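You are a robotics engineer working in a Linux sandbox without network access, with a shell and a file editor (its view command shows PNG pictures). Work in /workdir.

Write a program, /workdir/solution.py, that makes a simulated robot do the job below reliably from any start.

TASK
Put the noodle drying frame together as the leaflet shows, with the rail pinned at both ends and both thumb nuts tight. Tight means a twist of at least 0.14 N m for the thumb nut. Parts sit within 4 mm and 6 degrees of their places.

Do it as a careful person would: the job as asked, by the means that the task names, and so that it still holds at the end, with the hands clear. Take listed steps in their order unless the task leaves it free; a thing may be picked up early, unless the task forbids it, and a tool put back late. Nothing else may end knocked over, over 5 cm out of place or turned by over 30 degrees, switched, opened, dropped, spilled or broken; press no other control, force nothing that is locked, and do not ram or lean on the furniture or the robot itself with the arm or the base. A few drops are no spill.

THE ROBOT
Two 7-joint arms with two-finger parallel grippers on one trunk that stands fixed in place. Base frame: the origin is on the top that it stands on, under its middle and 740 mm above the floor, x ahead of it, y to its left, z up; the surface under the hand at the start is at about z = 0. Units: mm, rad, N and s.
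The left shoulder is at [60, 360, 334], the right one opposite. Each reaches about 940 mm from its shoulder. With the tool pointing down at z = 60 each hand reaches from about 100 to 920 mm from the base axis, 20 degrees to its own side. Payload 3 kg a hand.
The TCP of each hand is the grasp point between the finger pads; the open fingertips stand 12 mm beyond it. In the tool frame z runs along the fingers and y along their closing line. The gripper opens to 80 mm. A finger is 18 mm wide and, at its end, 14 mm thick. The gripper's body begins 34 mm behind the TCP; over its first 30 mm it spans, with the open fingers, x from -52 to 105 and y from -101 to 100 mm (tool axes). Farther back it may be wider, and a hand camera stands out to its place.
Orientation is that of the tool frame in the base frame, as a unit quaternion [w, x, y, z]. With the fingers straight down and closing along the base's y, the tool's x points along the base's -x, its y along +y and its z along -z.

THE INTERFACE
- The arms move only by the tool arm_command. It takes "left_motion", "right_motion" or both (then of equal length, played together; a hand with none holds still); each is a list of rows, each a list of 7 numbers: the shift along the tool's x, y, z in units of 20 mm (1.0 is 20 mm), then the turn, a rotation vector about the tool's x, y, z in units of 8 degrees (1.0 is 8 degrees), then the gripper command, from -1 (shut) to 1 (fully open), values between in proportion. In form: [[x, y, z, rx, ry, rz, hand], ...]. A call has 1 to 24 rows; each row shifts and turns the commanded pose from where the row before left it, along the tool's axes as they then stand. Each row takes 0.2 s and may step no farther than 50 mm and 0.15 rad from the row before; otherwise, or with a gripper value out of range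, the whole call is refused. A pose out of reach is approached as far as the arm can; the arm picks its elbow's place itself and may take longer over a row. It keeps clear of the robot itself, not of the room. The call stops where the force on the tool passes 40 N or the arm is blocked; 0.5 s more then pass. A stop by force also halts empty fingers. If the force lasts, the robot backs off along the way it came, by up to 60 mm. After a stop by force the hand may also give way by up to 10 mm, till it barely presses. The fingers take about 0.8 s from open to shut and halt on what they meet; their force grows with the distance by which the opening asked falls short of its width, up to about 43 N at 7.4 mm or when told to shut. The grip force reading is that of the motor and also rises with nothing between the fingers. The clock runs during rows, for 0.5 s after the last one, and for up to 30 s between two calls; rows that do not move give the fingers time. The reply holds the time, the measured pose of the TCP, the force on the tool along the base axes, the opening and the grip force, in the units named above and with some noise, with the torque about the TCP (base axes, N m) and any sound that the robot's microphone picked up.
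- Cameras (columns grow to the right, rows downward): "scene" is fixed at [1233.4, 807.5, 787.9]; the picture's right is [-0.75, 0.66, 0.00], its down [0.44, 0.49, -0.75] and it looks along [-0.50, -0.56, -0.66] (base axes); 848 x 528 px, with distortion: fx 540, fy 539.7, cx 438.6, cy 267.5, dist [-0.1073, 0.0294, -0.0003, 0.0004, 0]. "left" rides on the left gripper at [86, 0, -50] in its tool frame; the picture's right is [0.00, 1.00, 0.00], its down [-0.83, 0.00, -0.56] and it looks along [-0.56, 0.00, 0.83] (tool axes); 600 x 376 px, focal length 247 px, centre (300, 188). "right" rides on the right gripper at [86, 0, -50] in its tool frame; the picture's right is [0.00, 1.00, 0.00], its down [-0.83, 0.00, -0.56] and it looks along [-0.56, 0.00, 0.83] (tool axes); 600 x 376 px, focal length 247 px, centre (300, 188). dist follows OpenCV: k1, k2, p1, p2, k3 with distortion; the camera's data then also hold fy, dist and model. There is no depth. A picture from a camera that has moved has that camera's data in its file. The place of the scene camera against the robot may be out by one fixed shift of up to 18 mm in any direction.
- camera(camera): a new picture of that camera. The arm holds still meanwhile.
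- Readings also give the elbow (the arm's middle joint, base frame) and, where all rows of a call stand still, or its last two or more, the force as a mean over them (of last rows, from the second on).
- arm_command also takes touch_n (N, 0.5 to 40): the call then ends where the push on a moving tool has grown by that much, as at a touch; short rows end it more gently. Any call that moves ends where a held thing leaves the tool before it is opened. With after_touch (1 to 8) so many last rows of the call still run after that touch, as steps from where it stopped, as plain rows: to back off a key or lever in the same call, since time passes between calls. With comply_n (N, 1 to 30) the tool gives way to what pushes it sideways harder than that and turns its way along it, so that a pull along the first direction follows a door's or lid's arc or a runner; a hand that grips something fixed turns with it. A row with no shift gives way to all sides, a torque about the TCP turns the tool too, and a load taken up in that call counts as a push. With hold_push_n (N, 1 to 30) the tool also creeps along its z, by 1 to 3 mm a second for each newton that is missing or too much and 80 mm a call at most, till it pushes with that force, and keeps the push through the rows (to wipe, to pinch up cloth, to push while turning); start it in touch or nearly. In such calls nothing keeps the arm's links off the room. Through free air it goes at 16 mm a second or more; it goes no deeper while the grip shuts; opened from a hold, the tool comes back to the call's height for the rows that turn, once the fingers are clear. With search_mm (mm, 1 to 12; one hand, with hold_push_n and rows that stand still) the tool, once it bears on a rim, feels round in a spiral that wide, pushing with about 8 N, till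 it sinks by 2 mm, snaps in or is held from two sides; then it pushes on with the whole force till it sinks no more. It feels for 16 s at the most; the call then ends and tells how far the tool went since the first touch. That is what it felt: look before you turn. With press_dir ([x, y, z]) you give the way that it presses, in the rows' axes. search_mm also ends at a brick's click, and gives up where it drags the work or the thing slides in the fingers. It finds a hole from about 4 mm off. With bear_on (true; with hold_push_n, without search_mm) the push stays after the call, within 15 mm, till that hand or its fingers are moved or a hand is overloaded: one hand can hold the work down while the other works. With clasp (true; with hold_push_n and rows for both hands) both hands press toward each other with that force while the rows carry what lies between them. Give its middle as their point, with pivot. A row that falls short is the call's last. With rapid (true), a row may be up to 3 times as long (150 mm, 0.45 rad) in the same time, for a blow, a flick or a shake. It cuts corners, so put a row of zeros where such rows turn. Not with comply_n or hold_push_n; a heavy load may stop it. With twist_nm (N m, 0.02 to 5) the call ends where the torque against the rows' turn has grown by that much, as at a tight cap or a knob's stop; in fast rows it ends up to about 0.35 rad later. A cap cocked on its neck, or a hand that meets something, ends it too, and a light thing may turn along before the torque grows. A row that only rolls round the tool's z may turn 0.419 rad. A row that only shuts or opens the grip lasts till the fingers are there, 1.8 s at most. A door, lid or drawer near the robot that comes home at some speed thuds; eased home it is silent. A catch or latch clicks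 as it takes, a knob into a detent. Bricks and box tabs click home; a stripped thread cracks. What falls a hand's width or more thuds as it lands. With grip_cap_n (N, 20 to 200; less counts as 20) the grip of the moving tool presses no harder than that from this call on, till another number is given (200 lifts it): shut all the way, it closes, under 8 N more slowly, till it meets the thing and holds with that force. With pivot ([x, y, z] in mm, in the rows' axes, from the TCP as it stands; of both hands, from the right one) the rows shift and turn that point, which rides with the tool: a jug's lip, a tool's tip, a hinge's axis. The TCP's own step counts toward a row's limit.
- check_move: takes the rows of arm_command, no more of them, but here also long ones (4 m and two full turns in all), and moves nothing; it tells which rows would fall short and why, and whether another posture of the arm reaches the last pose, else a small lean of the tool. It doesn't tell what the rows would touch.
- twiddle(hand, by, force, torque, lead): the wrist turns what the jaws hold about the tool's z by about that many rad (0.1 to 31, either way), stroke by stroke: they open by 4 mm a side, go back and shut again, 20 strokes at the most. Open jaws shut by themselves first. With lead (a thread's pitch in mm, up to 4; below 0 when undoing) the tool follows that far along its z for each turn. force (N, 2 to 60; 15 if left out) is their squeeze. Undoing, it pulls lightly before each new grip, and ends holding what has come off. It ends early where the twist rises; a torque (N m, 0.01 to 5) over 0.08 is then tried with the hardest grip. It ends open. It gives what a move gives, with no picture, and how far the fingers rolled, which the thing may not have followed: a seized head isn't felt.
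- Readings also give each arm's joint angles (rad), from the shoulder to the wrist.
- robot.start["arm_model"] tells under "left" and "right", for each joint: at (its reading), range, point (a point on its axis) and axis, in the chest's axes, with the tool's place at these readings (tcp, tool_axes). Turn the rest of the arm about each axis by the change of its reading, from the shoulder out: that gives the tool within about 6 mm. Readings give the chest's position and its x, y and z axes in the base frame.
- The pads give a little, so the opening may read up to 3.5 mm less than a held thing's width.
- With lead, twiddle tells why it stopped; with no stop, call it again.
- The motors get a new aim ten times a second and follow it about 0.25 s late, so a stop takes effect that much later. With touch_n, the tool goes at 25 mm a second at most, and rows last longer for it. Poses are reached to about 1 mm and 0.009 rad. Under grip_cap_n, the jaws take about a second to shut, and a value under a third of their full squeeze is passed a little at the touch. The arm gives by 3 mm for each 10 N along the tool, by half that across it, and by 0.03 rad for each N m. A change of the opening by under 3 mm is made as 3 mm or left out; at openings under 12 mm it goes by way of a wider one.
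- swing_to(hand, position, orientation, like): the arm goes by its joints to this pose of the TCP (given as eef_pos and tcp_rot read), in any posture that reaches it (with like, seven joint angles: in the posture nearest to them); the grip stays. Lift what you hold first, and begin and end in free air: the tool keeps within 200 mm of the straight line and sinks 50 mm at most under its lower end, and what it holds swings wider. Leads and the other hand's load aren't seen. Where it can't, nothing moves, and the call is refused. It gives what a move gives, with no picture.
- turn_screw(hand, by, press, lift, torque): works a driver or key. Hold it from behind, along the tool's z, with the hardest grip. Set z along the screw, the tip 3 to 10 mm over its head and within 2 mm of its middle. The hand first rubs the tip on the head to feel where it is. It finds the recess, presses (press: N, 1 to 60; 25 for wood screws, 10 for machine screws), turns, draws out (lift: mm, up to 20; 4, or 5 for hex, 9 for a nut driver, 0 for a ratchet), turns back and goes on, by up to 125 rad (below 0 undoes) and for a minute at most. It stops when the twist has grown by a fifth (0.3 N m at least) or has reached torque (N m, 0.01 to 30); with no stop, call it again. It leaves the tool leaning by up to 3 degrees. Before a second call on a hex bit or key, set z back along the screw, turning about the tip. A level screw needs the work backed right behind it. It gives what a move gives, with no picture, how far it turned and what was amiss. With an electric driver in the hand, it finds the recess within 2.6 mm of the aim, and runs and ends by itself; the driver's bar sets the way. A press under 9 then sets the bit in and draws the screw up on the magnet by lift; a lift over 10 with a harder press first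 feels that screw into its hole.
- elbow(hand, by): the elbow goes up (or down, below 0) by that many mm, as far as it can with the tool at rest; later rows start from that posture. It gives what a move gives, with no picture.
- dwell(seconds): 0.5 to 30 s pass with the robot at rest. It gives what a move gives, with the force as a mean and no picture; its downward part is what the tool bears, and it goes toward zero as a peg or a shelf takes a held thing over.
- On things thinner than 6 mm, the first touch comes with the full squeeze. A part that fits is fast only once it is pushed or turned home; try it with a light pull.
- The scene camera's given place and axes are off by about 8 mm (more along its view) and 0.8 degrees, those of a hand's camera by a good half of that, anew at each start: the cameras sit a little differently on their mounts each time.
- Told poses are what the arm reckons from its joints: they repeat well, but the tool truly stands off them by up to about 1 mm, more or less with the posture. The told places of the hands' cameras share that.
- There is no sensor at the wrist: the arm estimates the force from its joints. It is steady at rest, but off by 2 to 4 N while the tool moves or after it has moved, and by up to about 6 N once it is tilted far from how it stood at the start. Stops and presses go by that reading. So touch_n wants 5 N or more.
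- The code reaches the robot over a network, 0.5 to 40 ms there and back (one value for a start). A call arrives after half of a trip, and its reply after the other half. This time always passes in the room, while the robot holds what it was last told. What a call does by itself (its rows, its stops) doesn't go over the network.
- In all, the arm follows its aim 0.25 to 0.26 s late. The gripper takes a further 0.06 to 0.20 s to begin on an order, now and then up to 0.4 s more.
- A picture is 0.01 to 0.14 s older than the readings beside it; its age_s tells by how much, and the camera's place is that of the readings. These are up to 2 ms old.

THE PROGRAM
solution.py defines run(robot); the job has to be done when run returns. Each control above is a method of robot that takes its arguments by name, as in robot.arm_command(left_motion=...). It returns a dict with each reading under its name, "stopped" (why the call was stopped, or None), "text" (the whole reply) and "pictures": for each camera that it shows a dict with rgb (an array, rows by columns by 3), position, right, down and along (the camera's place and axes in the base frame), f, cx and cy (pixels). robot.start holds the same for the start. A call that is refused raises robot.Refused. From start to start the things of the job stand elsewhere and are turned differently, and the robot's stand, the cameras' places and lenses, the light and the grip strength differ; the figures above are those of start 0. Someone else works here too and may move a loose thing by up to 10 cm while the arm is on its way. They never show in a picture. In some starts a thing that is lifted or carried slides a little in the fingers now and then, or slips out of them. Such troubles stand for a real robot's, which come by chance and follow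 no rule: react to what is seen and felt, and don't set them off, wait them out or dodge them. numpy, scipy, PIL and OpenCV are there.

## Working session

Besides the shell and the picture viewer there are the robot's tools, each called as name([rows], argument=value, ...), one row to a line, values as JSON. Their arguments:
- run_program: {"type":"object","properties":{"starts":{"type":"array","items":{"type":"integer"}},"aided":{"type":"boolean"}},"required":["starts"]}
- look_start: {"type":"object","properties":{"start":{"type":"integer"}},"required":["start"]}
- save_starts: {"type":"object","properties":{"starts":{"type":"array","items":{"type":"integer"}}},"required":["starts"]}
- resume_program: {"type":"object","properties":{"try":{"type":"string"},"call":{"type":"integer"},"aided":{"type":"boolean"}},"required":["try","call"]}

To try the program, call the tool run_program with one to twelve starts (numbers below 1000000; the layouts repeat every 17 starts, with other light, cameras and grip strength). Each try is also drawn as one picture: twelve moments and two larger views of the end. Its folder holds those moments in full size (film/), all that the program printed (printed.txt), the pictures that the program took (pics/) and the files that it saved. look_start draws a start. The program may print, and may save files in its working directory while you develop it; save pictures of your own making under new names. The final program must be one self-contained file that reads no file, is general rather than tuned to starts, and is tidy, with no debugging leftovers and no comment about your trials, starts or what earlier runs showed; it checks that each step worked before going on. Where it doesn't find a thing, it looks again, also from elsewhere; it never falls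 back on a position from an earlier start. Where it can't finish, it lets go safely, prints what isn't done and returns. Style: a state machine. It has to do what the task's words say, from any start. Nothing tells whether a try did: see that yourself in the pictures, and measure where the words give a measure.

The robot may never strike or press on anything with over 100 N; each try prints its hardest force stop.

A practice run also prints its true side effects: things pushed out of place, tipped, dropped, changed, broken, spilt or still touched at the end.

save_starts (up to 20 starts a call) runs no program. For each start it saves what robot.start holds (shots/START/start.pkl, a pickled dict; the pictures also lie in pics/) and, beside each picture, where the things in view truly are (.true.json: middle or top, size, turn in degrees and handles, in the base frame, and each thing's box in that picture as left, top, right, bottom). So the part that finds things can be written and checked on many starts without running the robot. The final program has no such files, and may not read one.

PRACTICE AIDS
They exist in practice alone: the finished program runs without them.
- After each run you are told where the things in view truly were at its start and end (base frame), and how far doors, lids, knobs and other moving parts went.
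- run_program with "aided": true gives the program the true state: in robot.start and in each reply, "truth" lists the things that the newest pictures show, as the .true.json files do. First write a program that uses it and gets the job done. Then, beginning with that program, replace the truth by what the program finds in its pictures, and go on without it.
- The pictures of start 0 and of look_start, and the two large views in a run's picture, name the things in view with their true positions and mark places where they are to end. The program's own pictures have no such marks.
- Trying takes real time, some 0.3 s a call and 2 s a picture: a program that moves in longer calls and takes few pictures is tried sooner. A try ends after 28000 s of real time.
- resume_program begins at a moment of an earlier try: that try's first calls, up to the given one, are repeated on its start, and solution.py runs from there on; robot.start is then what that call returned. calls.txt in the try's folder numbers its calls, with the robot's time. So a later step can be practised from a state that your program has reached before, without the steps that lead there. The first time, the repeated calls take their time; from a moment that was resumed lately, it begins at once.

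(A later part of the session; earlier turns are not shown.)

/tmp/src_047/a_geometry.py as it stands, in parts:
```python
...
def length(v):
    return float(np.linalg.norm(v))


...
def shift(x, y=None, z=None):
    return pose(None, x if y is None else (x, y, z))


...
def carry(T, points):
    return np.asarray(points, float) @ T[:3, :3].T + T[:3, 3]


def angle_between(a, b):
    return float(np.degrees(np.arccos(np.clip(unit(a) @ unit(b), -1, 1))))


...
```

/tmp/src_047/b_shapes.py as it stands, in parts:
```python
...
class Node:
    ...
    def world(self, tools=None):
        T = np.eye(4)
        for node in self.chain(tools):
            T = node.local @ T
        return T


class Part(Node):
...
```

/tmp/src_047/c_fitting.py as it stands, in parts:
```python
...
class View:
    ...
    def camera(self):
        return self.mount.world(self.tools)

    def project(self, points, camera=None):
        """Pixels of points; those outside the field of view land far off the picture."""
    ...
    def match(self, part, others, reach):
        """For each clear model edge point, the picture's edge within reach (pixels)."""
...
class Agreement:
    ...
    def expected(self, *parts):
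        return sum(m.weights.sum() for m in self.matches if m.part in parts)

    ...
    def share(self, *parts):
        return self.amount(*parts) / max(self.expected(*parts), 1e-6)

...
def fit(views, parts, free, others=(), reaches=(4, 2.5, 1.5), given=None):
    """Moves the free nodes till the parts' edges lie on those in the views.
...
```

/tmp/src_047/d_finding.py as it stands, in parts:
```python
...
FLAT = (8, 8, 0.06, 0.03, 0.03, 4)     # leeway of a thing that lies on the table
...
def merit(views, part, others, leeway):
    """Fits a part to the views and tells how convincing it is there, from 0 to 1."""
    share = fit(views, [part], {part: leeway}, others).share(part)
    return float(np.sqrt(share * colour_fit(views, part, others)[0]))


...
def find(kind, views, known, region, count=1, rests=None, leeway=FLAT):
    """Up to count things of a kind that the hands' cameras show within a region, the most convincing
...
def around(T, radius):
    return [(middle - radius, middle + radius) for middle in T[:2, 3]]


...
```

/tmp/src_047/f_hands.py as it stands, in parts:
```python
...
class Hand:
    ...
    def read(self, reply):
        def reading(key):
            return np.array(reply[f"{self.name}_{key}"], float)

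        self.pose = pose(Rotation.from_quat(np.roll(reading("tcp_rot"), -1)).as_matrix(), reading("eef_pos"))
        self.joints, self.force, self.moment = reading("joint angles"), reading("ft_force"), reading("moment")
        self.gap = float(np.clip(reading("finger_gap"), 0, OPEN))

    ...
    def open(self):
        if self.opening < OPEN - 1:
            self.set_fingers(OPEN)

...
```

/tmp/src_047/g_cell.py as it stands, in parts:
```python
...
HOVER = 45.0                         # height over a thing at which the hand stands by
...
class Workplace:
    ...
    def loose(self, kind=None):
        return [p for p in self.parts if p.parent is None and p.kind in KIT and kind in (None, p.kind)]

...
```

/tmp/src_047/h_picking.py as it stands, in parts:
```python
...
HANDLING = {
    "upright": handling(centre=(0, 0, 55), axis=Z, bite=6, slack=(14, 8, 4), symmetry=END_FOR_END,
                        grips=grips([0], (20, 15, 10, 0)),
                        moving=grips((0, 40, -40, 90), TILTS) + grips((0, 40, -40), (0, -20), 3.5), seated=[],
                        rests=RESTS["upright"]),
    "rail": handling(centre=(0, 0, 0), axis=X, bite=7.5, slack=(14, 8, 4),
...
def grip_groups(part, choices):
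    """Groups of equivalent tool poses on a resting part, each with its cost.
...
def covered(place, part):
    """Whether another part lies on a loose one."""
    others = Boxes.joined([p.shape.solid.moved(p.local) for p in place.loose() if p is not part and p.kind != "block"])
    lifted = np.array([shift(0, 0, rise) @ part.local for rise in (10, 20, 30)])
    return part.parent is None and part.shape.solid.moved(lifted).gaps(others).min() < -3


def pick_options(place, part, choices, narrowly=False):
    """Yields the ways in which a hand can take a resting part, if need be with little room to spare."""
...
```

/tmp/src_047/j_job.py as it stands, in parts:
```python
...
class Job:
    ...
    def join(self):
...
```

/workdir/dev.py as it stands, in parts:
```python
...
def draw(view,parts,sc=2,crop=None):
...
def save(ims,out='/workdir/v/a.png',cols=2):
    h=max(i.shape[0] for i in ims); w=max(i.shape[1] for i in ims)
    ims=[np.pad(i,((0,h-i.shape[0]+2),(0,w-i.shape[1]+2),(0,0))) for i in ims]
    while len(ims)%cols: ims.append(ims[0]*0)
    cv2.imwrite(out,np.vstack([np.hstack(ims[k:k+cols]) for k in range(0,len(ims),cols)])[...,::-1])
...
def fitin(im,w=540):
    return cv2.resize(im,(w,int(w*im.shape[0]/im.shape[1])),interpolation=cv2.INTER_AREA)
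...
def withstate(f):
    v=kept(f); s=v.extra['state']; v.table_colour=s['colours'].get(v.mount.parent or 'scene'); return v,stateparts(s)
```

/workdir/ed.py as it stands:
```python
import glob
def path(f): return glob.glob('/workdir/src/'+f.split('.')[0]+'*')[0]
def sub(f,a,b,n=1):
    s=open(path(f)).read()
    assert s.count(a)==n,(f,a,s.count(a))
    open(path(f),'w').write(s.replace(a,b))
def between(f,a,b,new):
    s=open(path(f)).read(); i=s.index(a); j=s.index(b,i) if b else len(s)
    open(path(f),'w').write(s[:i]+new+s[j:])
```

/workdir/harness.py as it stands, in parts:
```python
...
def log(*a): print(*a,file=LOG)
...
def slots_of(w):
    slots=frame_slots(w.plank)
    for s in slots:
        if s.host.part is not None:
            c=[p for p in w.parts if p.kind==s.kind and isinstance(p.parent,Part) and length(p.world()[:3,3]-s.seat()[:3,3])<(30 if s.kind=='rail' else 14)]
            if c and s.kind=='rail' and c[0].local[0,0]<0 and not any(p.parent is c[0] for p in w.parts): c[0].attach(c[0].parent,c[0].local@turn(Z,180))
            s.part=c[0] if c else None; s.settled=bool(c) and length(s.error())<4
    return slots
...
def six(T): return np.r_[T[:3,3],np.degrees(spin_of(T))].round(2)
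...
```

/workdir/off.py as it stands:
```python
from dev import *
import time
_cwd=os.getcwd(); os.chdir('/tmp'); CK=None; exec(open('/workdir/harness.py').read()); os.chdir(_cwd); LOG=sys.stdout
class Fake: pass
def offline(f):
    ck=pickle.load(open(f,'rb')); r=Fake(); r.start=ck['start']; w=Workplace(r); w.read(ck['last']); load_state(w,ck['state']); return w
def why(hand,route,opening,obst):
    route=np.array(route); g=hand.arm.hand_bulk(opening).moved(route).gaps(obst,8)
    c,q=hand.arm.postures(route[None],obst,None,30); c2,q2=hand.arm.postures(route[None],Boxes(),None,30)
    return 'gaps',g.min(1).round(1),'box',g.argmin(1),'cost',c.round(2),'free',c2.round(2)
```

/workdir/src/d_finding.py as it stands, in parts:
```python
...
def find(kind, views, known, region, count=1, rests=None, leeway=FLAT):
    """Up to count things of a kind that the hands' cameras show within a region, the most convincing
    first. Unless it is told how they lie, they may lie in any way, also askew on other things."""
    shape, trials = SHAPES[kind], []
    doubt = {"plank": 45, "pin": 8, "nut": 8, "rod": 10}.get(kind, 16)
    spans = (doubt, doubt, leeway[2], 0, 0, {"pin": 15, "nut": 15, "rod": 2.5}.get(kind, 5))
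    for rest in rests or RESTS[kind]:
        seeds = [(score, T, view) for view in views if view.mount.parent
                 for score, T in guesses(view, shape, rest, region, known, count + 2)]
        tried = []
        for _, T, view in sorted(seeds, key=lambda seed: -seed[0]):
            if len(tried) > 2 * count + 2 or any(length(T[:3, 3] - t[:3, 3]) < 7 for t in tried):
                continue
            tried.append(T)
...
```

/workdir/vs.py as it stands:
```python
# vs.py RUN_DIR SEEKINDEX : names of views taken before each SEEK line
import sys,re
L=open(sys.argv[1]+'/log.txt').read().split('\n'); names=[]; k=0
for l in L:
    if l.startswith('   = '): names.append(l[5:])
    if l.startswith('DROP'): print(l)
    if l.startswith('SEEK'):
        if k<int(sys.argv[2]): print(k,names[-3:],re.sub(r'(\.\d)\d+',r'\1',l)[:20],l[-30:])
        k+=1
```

```bash
cd /workdir && cat src/c_fitting.py; cat sv.py
```

```text
# ----------------------------------------------------------------------------
# Fitting the models to pictures
# ----------------------------------------------------------------------------

def camera_pose(picture):
    axes = np.array([picture["right"], picture["down"], picture["along"]], float).T
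    u, _, v = np.linalg.svd(axes)
    return pose(u @ v, picture["position"])


def sample(image, pixels):
    """Interpolated values of an image at pixel positions of any shape."""
    flat = np.asarray(pixels, np.float32).reshape(-1, 2)
    padded = np.pad(flat, ((0, -len(flat) % 256 or 256), (0, 0))).reshape(-1, 256, 2)
    values = cv2.remap(image, padded, None, cv2.INTER_LINEAR, borderMode=cv2.BORDER_CONSTANT)
    return values.reshape(-1, *image.shape[2:])[:len(flat)].reshape(*np.shape(pixels)[:-1], *image.shape[2:])


class View:
    """A picture with its camera, the hands' poses at that time and the robot's bulk."""

    def __init__(self, picture, mount, tools, bulk):
        self.rgb = np.asarray(picture["rgb"])[..., :3]
        self.mount, self.tools, self.bulk = mount, tools, bulk
        self.focal = np.array([picture["f"], picture.get("fy", picture["f"])], float)
        self.centre = np.array([picture["cx"], picture["cy"]], float) - 0.5
        self.distortion = np.array(picture.get("dist", np.zeros(5)), float)
        self.size = np.array(self.rgb.shape[1::-1])
        self.smooth = cv2.GaussianBlur(self.rgb.astype(np.float32), (0, 0), 0.6)
        self.table_colour = None
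        self.cache = {}

    @property
    def camera(self):
        return self.mount.world(self.tools)

    def project(self, points, camera=None):
        """Pixels of points; those outside the field of view land far off the picture."""
        local = carry(inverse(self.camera if camera is None else camera), points)
        n = local[..., :2] / np.maximum(local[..., 2:], 1e-3)
        r2 = (n * n).sum(-1, keepdims=True)
        if self.distortion.any():
            k1, k2, p1, p2, k3 = self.distortion
            a, b, r2 = n[..., :1], n[..., 1:], np.minimum(r2, 1.6)
            n = n * (1 + r2 * (k1 + r2 * (k2 + r2 * k3))) + np.concatenate(
                [2 * p1 * a * b + p2 * (r2 + 2 * a * a), p1 * (r2 + 2 * b * b) + 2 * p2 * a * b], -1)
        return np.clip(n * self.focal + self.centre, -9000, 9000)

    def inside(self, pixels, border=3):
        return ((pixels > border) & (pixels < self.size - 1 - border)).all(-1)

    def edge_field(self, blur):
        """The picture's edges as vectors at twice their angle, spread over blur pixels."""
        level = max(0, round(2 * np.log2(blur)))
        if level not in self.cache:
            gx, gy = (cv2.Sobel(self.smooth, cv2.CV_32F, *order, scale=1 / 8) for order in ((1, 0), (0, 1)))
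            field = np.dstack([(gx * gx - gy * gy).sum(2), (2 * gx * gy).sum(2)])
            field /= (np.linalg.norm(field, axis=2) + (self.smooth.mean(2) + 20) / 2.5)[..., None]
            self.cache[level] = cv2.GaussianBlur(field, (0, 0), 2 ** (level / 2)) * 2 ** (level / 2)
        return self.cache[level]

    def visible_edges(self, part, others):
        """The part's edge points that this view should show, with their places in it."""
        T, camera = part.world(self.tools), self.camera
        eye = carry(inverse(T), camera[:3, 3])
        points, tangents, outward, convex, rim = part.shape.outline(eye)
        pixels = self.project(carry(T, points), camera)
        keep = self.inside(pixels)
        keep[keep] = ~part.shape.solid.grown(-0.1).hide(points[keep] + 0.25 * outward[keep], eye)
        screens = Boxes.joined([self.bulk] + [o.shape.solid.grown(0.7).moved(o.world(self.tools))
                                              for o in others if o is not part])
        keep[keep] = ~screens.hide(carry(T, points[keep]), camera[:3, 3])
        points, tangents, outward, pixels = points[keep], tangents[keep], outward[keep], pixels[keep]
        along = self.project(carry(T, points + tangents), camera) - pixels
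        normals = unit(along)[:, ::-1] * (1, -1)
        away = self.project(carry(T, points + outward), camera) - pixels
        normals *= np.where((normals * away).sum(1) < 0, -1, 1)[:, None]
        weights = np.clip(np.linalg.norm(along, axis=1) * Shape.STEP / 5, 0.05, 1)
        return SimpleNamespace(points=points, pixels=pixels, normals=normals, weights=weights,
                               convex=convex[keep], rim=rim[keep])

    def match(self, part, others, reach):
        """For each clear model edge point, the picture's edge within reach (pixels)."""
        e = self.visible_edges(part, others)
        keep = e.convex.copy()
        if len(e.points) > 1:
            i, j = cKDTree(e.pixels).query_pairs(6, output_type="ndarray").T
            across = np.abs(((e.pixels[i] - e.pixels[j]) * e.normals[i]).sum(1))
            twins = (across > 0.5) & (across < 2.6) & (np.abs((e.normals[i] * e.normals[j]).sum(1)) > 0.985)
            keep[i[twins]] = keep[j[twins]] = False
        points, pixels, normals = e.points[keep], e.pixels[keep], e.normals[keep]
        offsets = np.arange(-reach - 1.5, reach + 1.51, 0.5)
        line = pixels[:, None] + offsets[None, :, None] * normals[:, None]
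        sideways = (normals[:, ::-1] * (1, -1))[:, None]
        profile = sum(sample(self.smooth, line + k * sideways) for k in (-1.5, -0.5, 0.5, 1.5)) / 4
        slope = np.linalg.norm(profile[:, 2:] - profile[:, :-2], axis=2)
        slope /= np.sqrt((profile[:, 1:-1].mean(2) + 20) / 120)
        middle, offsets = slope[:, 1:-1], offsets[2:-2]
        peaks = (middle >= slope[:, :-2]) & (middle > slope[:, 2:]) & (middle > 4)
        merit = peaks * np.sqrt(np.minimum(middle, 40)) * np.exp(-0.5 * (offsets / reach) ** 2)
        rows, best = np.arange(len(points)), merit.argmax(1)
        low, top, high = (slope[rows, best + k] for k in range(3))
        found = offsets[best] + 0.25 * (high - low) / np.maximum(2 * top - low - high, 1e-3)
        hit = merit[rows, best] > 0
        return SimpleNamespace(view=self, part=part, points=points, normals=normals, hit=hit,
                               targets=pixels + np.where(hit, found, 0)[:, None] * normals,
                               errors=np.where(hit, found, np.inf), weights=e.weights[keep],
                               trust=hit * e.weights[keep] * np.minimum(top / 12, 1))


def pivot_of(node):
    """The point that a node turns about when it is corrected, in its parent's axes."""
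    if not isinstance(node, Part) or isinstance(node.parent, Part):
        return node.local[:3, 3].copy()
    return np.zeros(3) if isinstance(node.parent, str) else carry(node.local, node.shape.middle())


def search(views, part, others, spans):
    """Tries the part, with all that rides on it, all over the spans (three lengths, three
    angles, either way) and leaves it where its edges lie best on those of the views."""
    group = [part] + [other for other in others if other.rides_on(part)]
    squares = (carry(part.local, part.shape.edges[:, :3]) - pivot_of(part)) ** 2
    scale = np.r_[1, 1, 1, np.radians(np.sqrt((squares.sum(1, keepdims=True) - squares).max(0)))]
    spans = np.array(spans) * scale
    step = 2.0
    while np.prod(2 * np.floor(spans / step + 0.3) + 1) > 2500:
        step *= 1.2
    while True:
        grid = np.array(list(itertools.product(*[np.arange(-n, n + 1) for n in np.floor(spans / step + 0.3)])))
        grid = grid * step / scale
        turns, pivot = Rotation.from_rotvec(grid[:, 3:], degrees=True).as_matrix(), pivot_of(part)
        score = -1e-6 * (grid ** 2).sum(1)
        for view in views:
            to_parent, edges = part.local @ inverse(part.world(view.tools)), []
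            for member in group:
                e = view.visible_edges(member, [part, *others])
                points = carry(to_parent @ member.world(view.tools), e.points)
                edges.append(np.c_[points, e.normals, e.weights][e.convex])
            edges = np.vstack(edges)
            if len(edges) < 4:
                continue
            every, camera = len(edges) // 130 + 1, to_parent @ view.camera
            points, (nx, ny, weights) = edges[::every, :3], edges[::every, 3:].T
            pixels = view.project((points - pivot) @ turns.transpose(0, 2, 1) + pivot + grid[:, None, :3], camera)
            distance = length(points.mean(0) - camera[:3, 3])
            field = sample(view.edge_field(0.55 * step * view.focal[0] / distance), pixels)
            score += (field * np.c_[nx * nx - ny * ny, 2 * nx * ny]).sum(2) @ weights * every
        best = score.argmax()
        part.local = about(pivot, pose(turns[best], grid[best, :3])) @ part.local
        if step <= 2.0:
            return
        spans, step = np.minimum(spans, 1.2 * step), max(step / 2.4, 2.0)


def search_in(axes, views, part, others, spans):
    """The same for a loose part, with the spans given in other axes than the room's."""
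    part.attach(Node(axes), inverse(axes) @ part.local)
    search(views, part, others, spans)
    part.attach(None, part.world())


def twist_rows(node, pivot, tools, points, gradients):
    """How residuals change with a node's shift and turn in its parent's axes."""
    parent = node.world(tools) @ inverse(node.local)
    g = gradients @ parent[:3, :3]
    return np.hstack([g, np.cross(carry(inverse(parent), points) - pivot, g)])


class Agreement:
    """How much of the parts' edges a fit has met in the pictures."""

    def __init__(self, matches):
        self.matches = matches

    def expected(self, *parts):
        return sum(m.weights.sum() for m in self.matches if m.part in parts)

    def amount(self, *parts):
        return sum(m.weights[np.abs(m.errors) < 1.0].sum() for m in self.matches if m.part in parts)

    def share(self, *parts):
        return self.amount(*parts) / max(self.expected(*parts), 1e-6)

    def under(self, share, *parts):
        """Whether the parts should show well and less than this share of them does."""
        return self.expected(*parts) > 12 and self.share(*parts) < share


def fit(views, parts, free, others=(), reaches=(4, 2.5, 1.5), given=None):
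    """Moves the free nodes till the parts' edges lie on those in the views.

    free gives for each node how far it may be off: three lengths and three angles,
    in its parent's axes. Edges are matched anew within each of the reaches (pixels),
    unless matches are given."""
    nodes = list(free)
    slot = {node: slice(6 * k, 6 * k + 6) for k, node in enumerate(nodes)}
    first = {node: node.local if node.anchor is None else node.anchor for node in nodes}
    pivot = {node: pivot_of(node) for node in nodes}
    stiffness = np.concatenate([np.r_[s[:3], np.radians(s[3:])] for s in free.values()]) ** -2.0
    screens = list(parts) + [o for o in others if o not in parts]
    for reach in reaches:
        matches = given or [view.match(part, screens, reach) for view in views for part in parts]
        for scale in (reach / 2, reach / 3, reach / 4):
            H, b = np.diag(stiffness), np.zeros(len(stiffness))
            for node in nodes:
                moved = node.local @ inverse(first[node])
                b[slot[node]] = np.r_[carry(moved, pivot[node]) - pivot[node], spin_of(moved)]
            b *= stiffness
            for m in matches:
                if not m.hit.any():
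                    continue
                view, camera = m.view, m.view.camera
                points = carry(m.part.world(view.tools), m.points)
                local = carry(inverse(camera), points)
                errors = ((view.project(points, camera) - m.targets) * m.normals).sum(1)
                g = m.normals * view.focal / local[:, 2:]
                g = np.c_[g, -(g * local[:, :2]).sum(1) / local[:, 2]] @ camera[:3, :3].T
                J = np.zeros((len(points), len(b)))
                for sign, owner in ((1, m.part), (-1, view.mount)):
                    for node in owner.chain(view.tools):
                        if node in slot:
                            J[:, slot[node]] += sign * twist_rows(node, pivot[node], view.tools, points, g)
                w = m.trust / (1 + (errors / scale) ** 2) / 0.8 ** 2
                H += J.T @ (J * w[:, None])
                b += J.T @ (w * errors)
            step = -np.linalg.solve(H, b)
            for node in nodes:
                s = step[slot[node]]
                node.local = about(pivot[node], pose(spin(s[3:]), s[:3])) @ node.local
    return Agreement(matches)
"""sv.py run cols width names... : overlay of the saved state on saved views (name! = no overlay)"""
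from dev import *
d=sorted(glob.glob('/workdir/runs/*'+sys.argv[1]) or glob.glob('/workdir/runs/*'+sys.argv[1]+'*'))[-1] if sys.argv[1]!='-' else sorted(glob.glob('/workdir/runs/*'))[-1]
ims=[]
for n in sys.argv[4:]:
    crop=None
    if ':' in n: n,c=n.split(':'); crop=[int(x) for x in c.split(',')]
    f=glob.glob(f'{d}/v{int(n.rstrip("!")):03d}?.pkl')[0]; v,P=withstate(f)
    im=draw(v,[] if n.endswith('!') else [p for p in P if p.kind!='leaflet'],4 if crop else 2,crop); im=fitin(im,int(sys.argv[3])); cv2.putText(im,v.name,(3,14),0,.5,(255,255,0),1); ims.append(im)
save(ims,cols=int(sys.argv[2])); print('ok',d)
```

```bash
cd /workdir && cat > t3_.py <<'E'
from dev import *
ims=[]
for s,n in ((151,'v048l'),(154,'v051l'),(160,'v050l'),(160,'v122l'),(152,'v022l'),(158,'v273r')):
    v,P=withstate(f'runs/047_start{s}/{n}.pkl')
    im=fitin(draw(v,[p for p in P if p.kind!='leaflet'],sc=2),520); cv2.putText(im,f'{s} {n}',(3,14),0,.5,(255,255,0),1); ims.append(im)
save(ims,cols=3); print('ok')
E
python3 t3_.py
```

```text
ok
```

View /workdir/v/a.png

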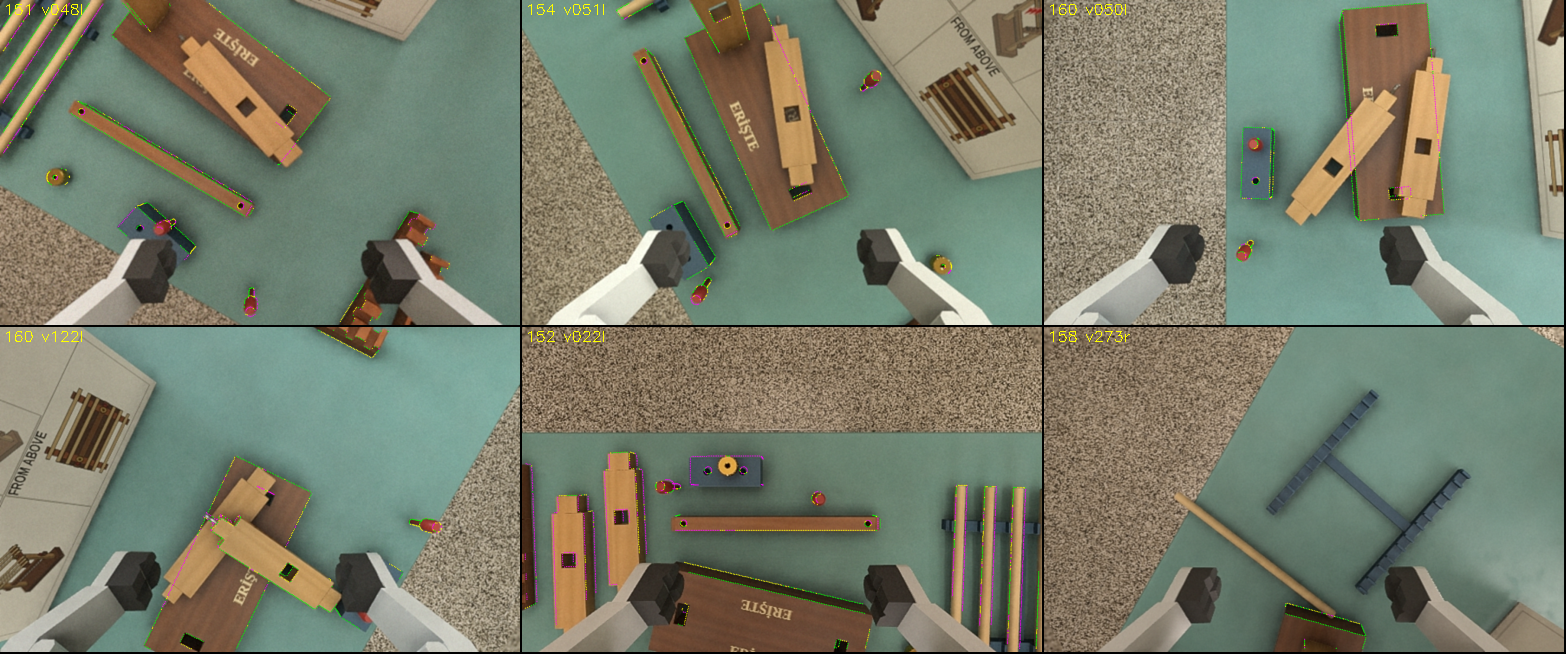

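```bash
cd /workdir && cat > t3_.py <<'E'
from off import *
w=offline('runs/047_start158/ck_s11.pkl'); slots=slots_of(w)
part=w.loose('rod')[0]; print(six(part.local), w.table_top, [ (p.kind,six(p.local)) for p in w.loose()])
obstacles=w.obstacles([part])
print(covered(w,part))
for cost,tools in grip_groups(part,HANDLING['rod'].moving):
  for hand in (w.hands['right'],):
    routes = [[shift(0, 0, rise) @ tool for rise in (HOVER + 10, 25, 12, 0)] for tool in tools]
    r=why(hand,routes[0],17,obstacles); 
    if r[1].min()>-5: print(round(cost,1),tools[0][:3,3],tools[0][:3,2],r[1],r[3],r[5],r[7])
print(len(list(pick_options(w,part,HANDLING['rod'].moving))))
E
python3 t3_.py | cut -c1-200; grep -n -B14 "TROUBLE the rail cannot" runs/047_start153/log.txt | cut -c1-200; for s in 155 157; do grep -E "^DROP|^PLAN pin" runs/047_start$s/log.txt | cut -c1-120; done;  grep -B12 "^TROUBLE the pin has" runs/047_start157/log.txt | grep -E "^#|^DROP" | cut -c1-120
```

```text
[766.18 -37.18   6.03   0.    -0.   172.35] [[ 172.  904.]
 [-550.  850.]] [('block', array([826.37, 220.33,   0.1 ,   0.  ,   0.  ,  90.18])), ('rod', array([766.18, -37.18,   6.03,   0.  ,  -0.  , 172.35]))]
False
0.0 [766.18 -37.18  14.5 ] [ 0.  0. -1.] [8.  8.  8.  2.5] [0 0 0 6] [inf] [0.21]
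0.3 [766.18 -37.18  16.85] [-0.34  0.05 -0.94] [8.  8.  8.  2.5] [0 0 0 6] [inf] [inf]
0.6 [766.18 -37.18  16.85] [-0.34  0.05 -0.94] [8.  8.  8.  2.5] [0 0 0 6] [inf] [inf]
0.9 [766.18 -37.18  17.48] [-0.64  0.09 -0.77] [8.  8.  8.  2.5] [0 0 0 6] [inf] [inf]
1.2 [835.56 -46.5   14.5 ] [ 0.  0. -1.] [8.  8.  8.  2.5] [0 0 0 6] [inf] [inf]
1.5 [835.56 -46.5   16.85] [-0.34  0.05 -0.94] [8.  8.  8.  2.5] [0 0 0 6] [inf] [inf]
1.8 [835.56 -46.5   16.85] [ 0.34 -0.05 -0.94] [8.  8.  8.  2.5] [0 0 0 6] [inf] [0.86]
2.1 [835.56 -46.5   17.48] [-0.64  0.09 -0.77] [8.  8.  8.  2.5] [0 0 0 6] [inf] [inf]
2.4 [895.02 -54.49  14.5 ] [ 0.  0. -1.] [8.  8.  8.  2.5] [0 0 0 6] [inf] [inf]
2.4 [895.02 -54.49  16.85] [-0.34  0.05 -0.94] [8.  8.  8.  2.5] [0 0 0 6] [inf] [inf]
2.4 [895.02 -54.49  16.85] [ 0.34 -0.05 -0.94] [8.  8.  8.  2.5] [0 0 0 6] [inf] [inf]
2.4 [895.02 -54.49  17.48] [-0.64  0.09 -0.77] [8.  8.  8.  2.5] [0 0 0 6] [inf] [inf]
2.4 [895.02 -54.49  14.5 ] [ 0.  0. -1.] [8.  8.  8.  2.5] [0 0 0 6] [inf] [inf]
2.4 [895.02 -54.49  16.85] [ 0.34 -0.05 -0.94] [8.  8.  8.  2.5] [0 0 0 6] [inf] [inf]
2.4 [895.02 -54.49  16.85] [-0.34  0.05 -0.94] [8.  8.  8.  2.5] [0 0 0 6] [inf] [inf]
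2.4 [895.02 -54.49  17.48] [ 0.64 -0.09 -0.77] [8.  8.  8.  2.5] [0 0 0 6] [inf] [inf]
0
495-#260 camera right
496-   = v064r
497-#261 camera scene
498-   = v065s
499-  along rail [] []
500-  hole right -1 [-0. -0. -1.] 120 0.09
501-#262 t=463.0 arm_c r [728.2, -90.0, 61.9] F[1.0, 0.3, 1.3] gap 33.6 {'rows': 4} 
502-#263 t=465.7 arm_c r [728.5, -90.3, 17.1] F[0.1, -1.8, -0.1] gap 33.6 {'touch_n': 15, 'rows': 11} 
503-#264 t=467.0 arm_c r [728.5, -90.3, 17.1] F[-0.1, -1.8, 0.1] gap 19.8 {'rows': 2} 
504-#265 t=468.4 arm_c r [727.9, -90.3, 72.2] F[1.2, -0.9, -0.9] gap 19.8 {'rows': 4} 
505-STATE join
506-#266 camera right
507-   = v066r
508-SLID [-129.14   -0.41   53.97  -30.93    0.04 -177.19] [-126.37   -0.47   52.51  -31.21    0.12 -177.19] 0.5904264886129953 0.8754396146675357
509:TROUBLE the rail cannot be brought to its place as it is held
DROP nut [695.1 -26.7  59. ]
PLAN pin left 2.79 [817.71 203.95  29.  ] [  0.     9.5   18.48  96.18 -96.18  46.91] False cpu 134.4
DROP pin [702.8  56.1 274.2]
PLAN pin left 0.37 [850.81 311.92  29.  ] [ -2.91   7.99  17.79 108.61 -76.05  62.71] False cpu 159.3
DROP pin [767.1 312.4 152.4]
PLAN pin right 1.06 [598.69 114.16  29.01] [   4.25   -7.36   17.79  -61.82 -107.07  -35.69] False cpu 124.9
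DROP pin [492.6 129.  129.4]
PLAN pin right 4.99 [519.57  45.    29.01] [  0.    -8.5   17.79 -90.73 -90.73 -52.38] False cpu 140.1
DROP pin [ 618.  -128.   241.8]
PLAN pin left 4.08 [481.65 128.7    9.  ] [  -7.38   -0.     15.   -137.89   -0.   -115.7 ] False cpu 162.8
#299 t=462.6 arm_c r [602.5, 105.4, 46.4] F[-0.6, -0.3, 0.5] gap 32.0 {'touch_n': 15, 'rows': 11} 
#300 t=463.8 arm_c r [602.5, 105.4, 46.5] F[-0.7, -0.4, 0.9] gap 16.2 {'rows': 2} 
#301 t=465.1 arm_c r [602.2, 105.2, 101.2] F[0.0, -0.9, 0.4] gap 16.2 {'rows': 4} 
#302 camera right
#303 t=466.7 swing r [492.6, 129.0, 129.4] F[-0.8, -0.4, 0.3] gap 16.1 {'dq': 0.004} 
DROP pin [492.6 129.  129.4]
#304 t=468.2 arm_c r [490.0, 115.3, 129.8] F[-0.1, -1.0, 0.2] gap 34.1 {'rows': 5} 
#305 t=469.0 arm_c r [490.0, 115.3, 141.6] F[-0.1, -0.4, -0.1] gap 34.1 {'rows': 1} 
#306 t=470.3 arm_c r [490.0, 115.3, 141.6] F[0.0, -0.4, -0.2] gap 0.0 {'rows': 2} 
#340 t=526.5 arm_c r [518.4, 34.6, 46.8] F[-0.5, 0.9, 1.0] gap 16.2 {'rows': 2} 
#341 t=528.0 arm_c r [518.4, 34.9, 101.4] F[-0.6, 0.5, 0.1] gap 16.2 {'rows': 4} 
#342 camera right
#343 t=529.5 swing r [618.0, -128.0, 241.8] F[-1.0, 0.2, -0.1] gap 16.2 {'dq': 0.016} 
DROP pin [ 618.  -128.   241.8]
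#344 t=531.1 arm_c r [625.3, -139.8, 242.1] F[-0.7, 0.4, 0.1] gap 34.3 {'rows': 5} 
#345 t=531.8 arm_c r [625.4, -139.7, 253.5] F[-0.6, -0.2, 0.4] gap 34.3 {'rows': 1} 
#346 t=533.2 arm_c r [625.4, -139.6, 253.5] F[-0.7, -0.1, 0.5] gap 0.0 {'rows': 2} 
```

```bash
cd /workdir && grep -n -B14 "TROUBLE the fingers missed" runs/047_start156/log.txt | grep -E "#.*arm_c|PLAN|= v|TROUBLE" | cut -c1-170 | head -24; grep -B6 -m2 "GONE block" runs/047_start152/log.txt | cut -c1-170
```

```text
963-   = v143l
965-   = v144s
966-#496 t=929.2 arm_c l [752.5, 130.6, 62.6] F[-0.3, 1.2, 0.0] gap 38.5 {'rows': 4} 
967-#497 t=932.0 arm_c l [753.1, 130.0, 17.6] F[0.3, 0.5, 1.5] gap 38.5 {'touch_n': 15, 'rows': 11} 
968-#498 t=933.3 arm_c l [753.1, 130.0, 17.4] F[0.2, 0.5, 1.5] gap 15.8 {'rows': 2} 
969-#499 t=934.4 arm_c l [753.1, 130.0, 17.4] F[0.2, 0.5, 1.5] gap 38.9 {'rows': 2} 
970:TROUBLE the fingers missed the nut
1029-   = v152s
1031-PLAN nut left 2.29 [696. 374.  16.] [ -2.     3.46  -2.85  23.51  40.73 -56.77] [701.46 379.46  16.07] cpu 312.1
1036-   = v153l
1038-   = v154s
1039-#538 t=1025.8 arm_c l [693.3, 381.9, 63.8] F[-2.0, 2.5, 2.4] gap 38.9 {'rows': 4} 
1040-#539 t=1028.6 arm_c l [692.8, 381.9, 18.7] F[-0.8, 2.4, 3.6] gap 38.9 {'touch_n': 15, 'rows': 11} 
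1041-#540 t=1029.7 arm_c l [692.8, 381.9, 18.6] F[-0.7, 2.3, 3.7] gap 15.8 {'rows': 2} 
1042-#541 t=1031.0 arm_c l [693.3, 381.8, 18.6] F[-1.0, 2.3, 3.2] gap 38.9 {'rows': 2} 
1043:TROUBLE the fingers missed the nut
1098-PLAN nut left 2.94 [691.36 378.06  15.98] [ -0.     4.    -2.85  35.17  35.18 -84.92] [701.46 379.46  16.07] cpu 382.9
1105-   = v161l
1107-   = v162s
1108-#571 t=1107.3 arm_c l [689.3, 386.2, 63.5] F[-0.8, 1.8, 2.6] gap 38.9 {'rows': 4} 
1109-#572 t=1110.0 arm_c l [689.5, 386.3, 19.1] F[-2.4, 1.3, 2.4] gap 38.9 {'touch_n': 15, 'rows': 11} 
1110-#573 t=1111.4 arm_c l [689.5, 386.3, 18.4] F[-2.7, 0.6, 1.6] gap 15.8 {'rows': 2} 
1111-#574 t=1112.5 arm_c l [689.5, 386.3, 18.4] F[-2.8, 0.6, 1.6] gap 38.9 {'rows': 2} 
1112:TROUBLE the fingers missed the nut
#183 camera left
   = v052l
#184 camera scene
   = v053s
  along upright [] []
LOOSE block [826.43 220.13   0.12   0.     0.    90.04] [828.43 214.13   0.12   0.     0.    90.04]
GONE block [828.82 213.3    0.14   0.     0.    88.84]
--
#271 camera left
   = v087l
#272 camera scene
   = v088s
  along upright [] []
LOOSE block [824.28 220.33   0.01   0.     0.    90.  ] [828.28 214.33   0.01   0.     0.    87.87]
GONE block [828.24 213.56   0.03   0.     0.    87.93]
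```

```bash
cd /workdir && python3 vs.py runs/047_start156 400 | cut -c1-120; grep -E "^SEEK" runs/047_start156/log.txt | sed -E 's/([0-9]+\.[0-9])[0-9]+/\1/g' | cut -c1-170; cat > t3_.py <<'E'
from dev import *
ims=[]
import glob
for n in (21,22,143,153,161):
    v,P=withstate(glob.glob(f'runs/047_start156/v{n:03d}?.pkl')[0])
    nuts=[p for p in P if p.kind=='nut' and p.parent is None]
    p=min(nuts,key=lambda p:length(v.project(p.local[:3,3])-v.centre))
    c=v.project(carry(p.local,8*Z)).astype(int); r=int(28*247/length(v.camera[:3,3]-p.local[:3,3])); print(n,six(p.local),c,r)
    crop=[max(c[0]-r,0),max(c[1]-r,0),c[0]+r,c[1]+r]
    im=fitin(draw(v,[p],sc=5,crop=crop),300); cv2.putText(im,f'{n}',(3,14),0,.5,(255,255,0),1); ims.append(im)
save(ims,cols=5); print('ok')
E
python3 t3_.py
```

```text
DROP nut [772.8   9.5  57.3]
0 ['v017l', 'v018l', 'v019s'] SEEK 759.0 8.3 [('nu .09, -153.86, 1.29], 0.89)] []
1 ['v025l', 'v026l', 'v027s'] SEEK 752.0 110.8 [('  -0.0, 180.0, -0.0], 0.82)] []
DROP arm [725.8 504.8 157.4]
2 ['v103l', 'v104l', 'v105s'] SEEK 716.4 492.7 [(' .41, 14.77, 123.33], 0.92)] []
SEEK 759.0 8.3 [('nut', [814.4, -42.0, -0.0, 0.0, 0.0, 0.0], 0.9), ('nut', [747.7, 7.4, 19.0, 6.0, -153.8, 1.2], 0.8)] []
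SEEK 752.0 110.8 [('nut', [814.4, -42.0, -0.0, 0.0, 0.0, 0.0], 0.9), ('nut', [752.0, 130.6, 16.0, -0.0, 180.0, -0.0], 0.8)] []
SEEK 716.4 492.7 [('nut', [752.0, 130.6, 16.0, -0.0, 180.0, -0.0], 0.8), ('arm', [724.5, 504.5, 19.2, -4.4, 14.7, 123.3], 0.9)] []Traceback (most recent call last):
  File "/workdir/t3_.py", line 8, in <module>
    c=v.project(carry(p.local,8*Z)).astype(int); r=int(28*247/length(v.camera[:3,3]-p.local[:3,3])); print(n,six(p.local),c,r)
                                                                                                             ^^^
NameError: name 'six' is not defined
```

```bash
cd /workdir && sed -i 's/^from dev import/from off import/; s/(21,22,143,153,161)/(25,26,143,153,161)/' t3_.py && python3 t3_.py; grep -n -E "= v15[0-4]|= v14[3-9]|PLAN nut|STATE|grip nut|SLID" runs/047_start156/log.txt | sed -n '/v143/,/v154/p' | cut -c1-130
```

```text
25 [814.47 -42.08  -0.     0.     0.     0.  ] [371 139] 19
26 [752.09 130.66  16.    -0.   180.    -0.  ] [314 214] 21
143 [752.84 130.38  16.04   0.   180.    -0.  ] [296 159] 59
153 [691.36 378.06  15.98  -0.   180.    -0.  ] [306 271] 45
161 [689.59 382.32  15.86  -0.   180.    -0.  ] [300 273] 45
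ok
963:   = v143l
965:   = v144s
971:STATE recover
974:STATE inspect
984:   = v145l
988:   = v146l
990:   = v147s
998:STATE choose
999:PLAN nut left 1.56 [752.84 130.38  16.04] [-0. -0.  0. -0.  0. 50.] [696. 374.  16.] cpu 298.0
1000:STATE pick
1005:   = v148l
1007:   = v149s
1012:STATE relay
1020:   = v150l
1021:  grip nut 0.43 26
1027:   = v151l
1029:   = v152s
1030:STATE choose
1031:PLAN nut left 2.29 [696. 374.  16.] [ -2.     3.46  -2.85  23.51  40.73 -56.77] [701.46 379.46  16.07] cpu 312.1
1032:STATE pick
1036:   = v153l
1038:   = v154s
```

View /workdir/v/a.png

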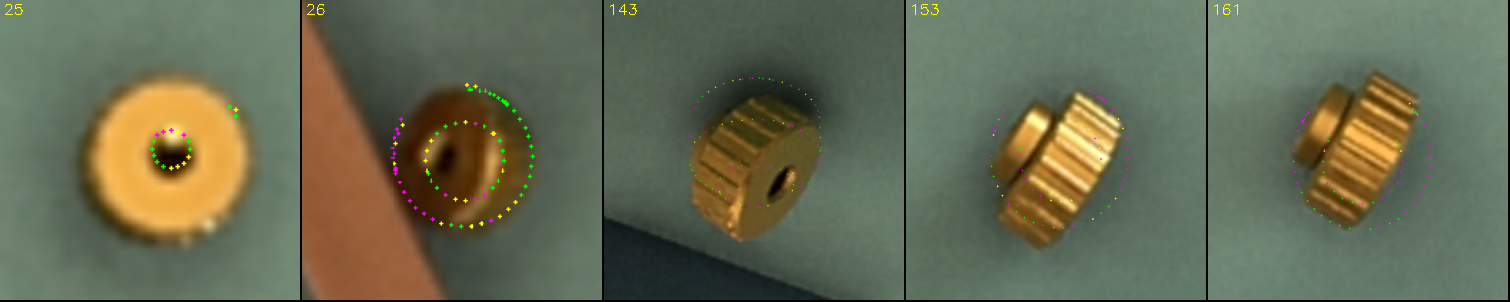

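```bash
cd /workdir && cat > e_.py <<'E'
from ed import *
sub('d_','''    spans = (doubt, doubt, leeway[2], 0, 0, {"pin": 15, "nut": 15, "rod": 2.5}.get(kind, 5))''','''    spans = (doubt, doubt, leeway[2], 0, 0, {"pin": 15, "nut": 90, "rod": 2.5}.get(kind, 5))''')
E
python3 e_.py; cat > t3_.py <<'E'
from off import *
import glob
def views(d,*ns):
    out=[withstate(glob.glob(f'runs/{d}/v{n:03d}?.pkl')[0]) for n in ns]; return [o[0] for o in out],out[-1][1]
if __name__=='__main__':
  for ns,at in (((25,26,27),(752,130)),((143,144),(752,130)),((153,154),(691,378)),((161,162),(691,378))):
    V,P=views('047_start156',*ns)
    p=min([p for p in P if p.kind=='nut'],key=lambda p:length(p.world(V[0].tools)[:2,3]-at)); known=[q for q in P if q is not p]
    t=time.time()
    r=fit(V[:1],[p],{p:(1.5, 1.5, 0.7, 0.1, 0.1, 2)},known); print(ns,'old share',round(r.share(p),2),round(r.expected(p)),'merit',round(merit(V,p,known,FLAT),2))
    for q in find('nut',V,known,around(p.local,40)): print('    ',carry(q.local,8*Z),q.local[:3,2],round(q.score,2),round(time.time()-t,1))
E
python3 t3_.py | grep -v along
```

```text
(25, 26, 27) old share 0.88 16 merit 0.83
     [752.19 130.35   8.  ] [ 0. -0. -1.] 0.83 1.0
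(143, 144) old share 0.67 69 merit 0.7
     [752.34 127.88  12.4 ] [-0.1  1.   0. ] 0.75 0.9
(153, 154) old share 0.45 48 merit 0.54
     [694.03 378.33  11.66] [-0.39  0.92  0.06] 0.87 0.9
(161, 162) old share 0.49 45 merit 0.69
     [691.6 380.   12.4] [-0.87  0.48  0.  ] 0.88 1.0
```

```bash
cd /workdir && cat > t4_.py <<'E'
from t3_ import *
import re
for d in sorted(glob.glob('runs/04[67]_*')):
    L=open(d+'/log.txt').read().split('\n'); out=[]
    for i,l in enumerate(L):
        m=re.match(r'PLAN (pin|nut) \w+ \S+ \[([^\]]*)\]',l)
        if not m or L[i+1]!='STATE pick': continue
        ns=[int(x[6:9]) for x in L[i:i+40] if x.startswith('   = v')][:2]
        V,P=views(d[5:],*ns); at=np.array(m[2].split(),float)
        c=[p for p in P if p.kind==m[1] and p.parent is None and length(p.local[:3,3]-at)<12]
        if not c: continue
        p=c[0]; known=[q for q in P if q is not p]
        s=merit(V,Part(p.kind,p.local),known,FLAT)
        f=find(p.kind,V,known,around(p.local,25)) if s<0.85 else []
        out.append('%s%.2f'%(m[1][0],s)+(''.join('>%.2f/%d'%(q.score,angle_between(q.local[:3,2],p.local[:3,2])) for q in f)))
    print(d[5:],*out,flush=True)
E
timeout 550 python3 t4_.py | grep -v along
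```

```text
046_start138 n1.00 n0.96 p0.97 p1.00 n0.94 n0.90
046_start139 n0.99 p0.94 p0.94 n0.83>0.82/0 n0.87
046_start140 n0.86 n0.89 p1.00 p1.00 n0.88 n0.91
046_start141 n0.98 n0.97 p0.98 p1.00 p1.00 n0.94 n0.96
046_start142 n0.93 n0.94 p0.94 p0.93
046_start143 n0.89 n0.96 n0.97 p0.98 p1.00 n0.93 n0.93
046_start144 n0.98 n0.87 p0.97 p0.99 n0.93 n0.93
046_start145 n0.96 n0.93 p0.97 p1.00 p0.99 n0.90 n0.91
046_start146 n0.90 n0.96 p0.97 p0.96 n0.92 n0.92
046_start147 n0.98 n0.89 p0.95 p0.96 p0.98 n0.93 n0.90
046_start148 n0.92 p0.98 p0.99 n0.93 n0.87
046_start149 n0.98 n0.93 p0.92 p0.96 n0.89 n0.92
047_start150 n0.95 n0.96 p0.97 p0.96 n0.90 n0.91 n0.94
047_start151 n0.88
047_start152 n0.91 n0.94
047_start153 n0.94 n0.77>0.86/11 n0.98 p0.90
047_start154 n0.97 n0.97 p1.00
047_start155 n0.94 n0.97 n0.89 p1.00 p1.00
047_start156 n0.88 n0.79>0.87/10 p0.93 p0.96 n0.98 n0.70>0.67/64 n0.66>0.77/98 n0.60>0.85/93 n0.68>0.83/179 n0.69>0.96/90 n0.66>0.88/90
047_start157 n0.91 n0.94 p1.00 p0.92 p0.83>0.83/0
047_start158 n0.98 n0.86 n0.94 p1.00 p0.90 p0.94 p1.00 p1.00 n0.95 n0.95
047_start159 n0.98 n0.94 n0.98 n0.98 n0.84>0.93/179 n0.72>0.88/8 p0.98 p0.97 p0.95 p0.99 n0.83>0.84/1 n0.90
047_start160 n0.91 n0.97
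047_start161 n0.97 n0.91 p0.95 p0.93 n0.85 n0.91 n0.91
```

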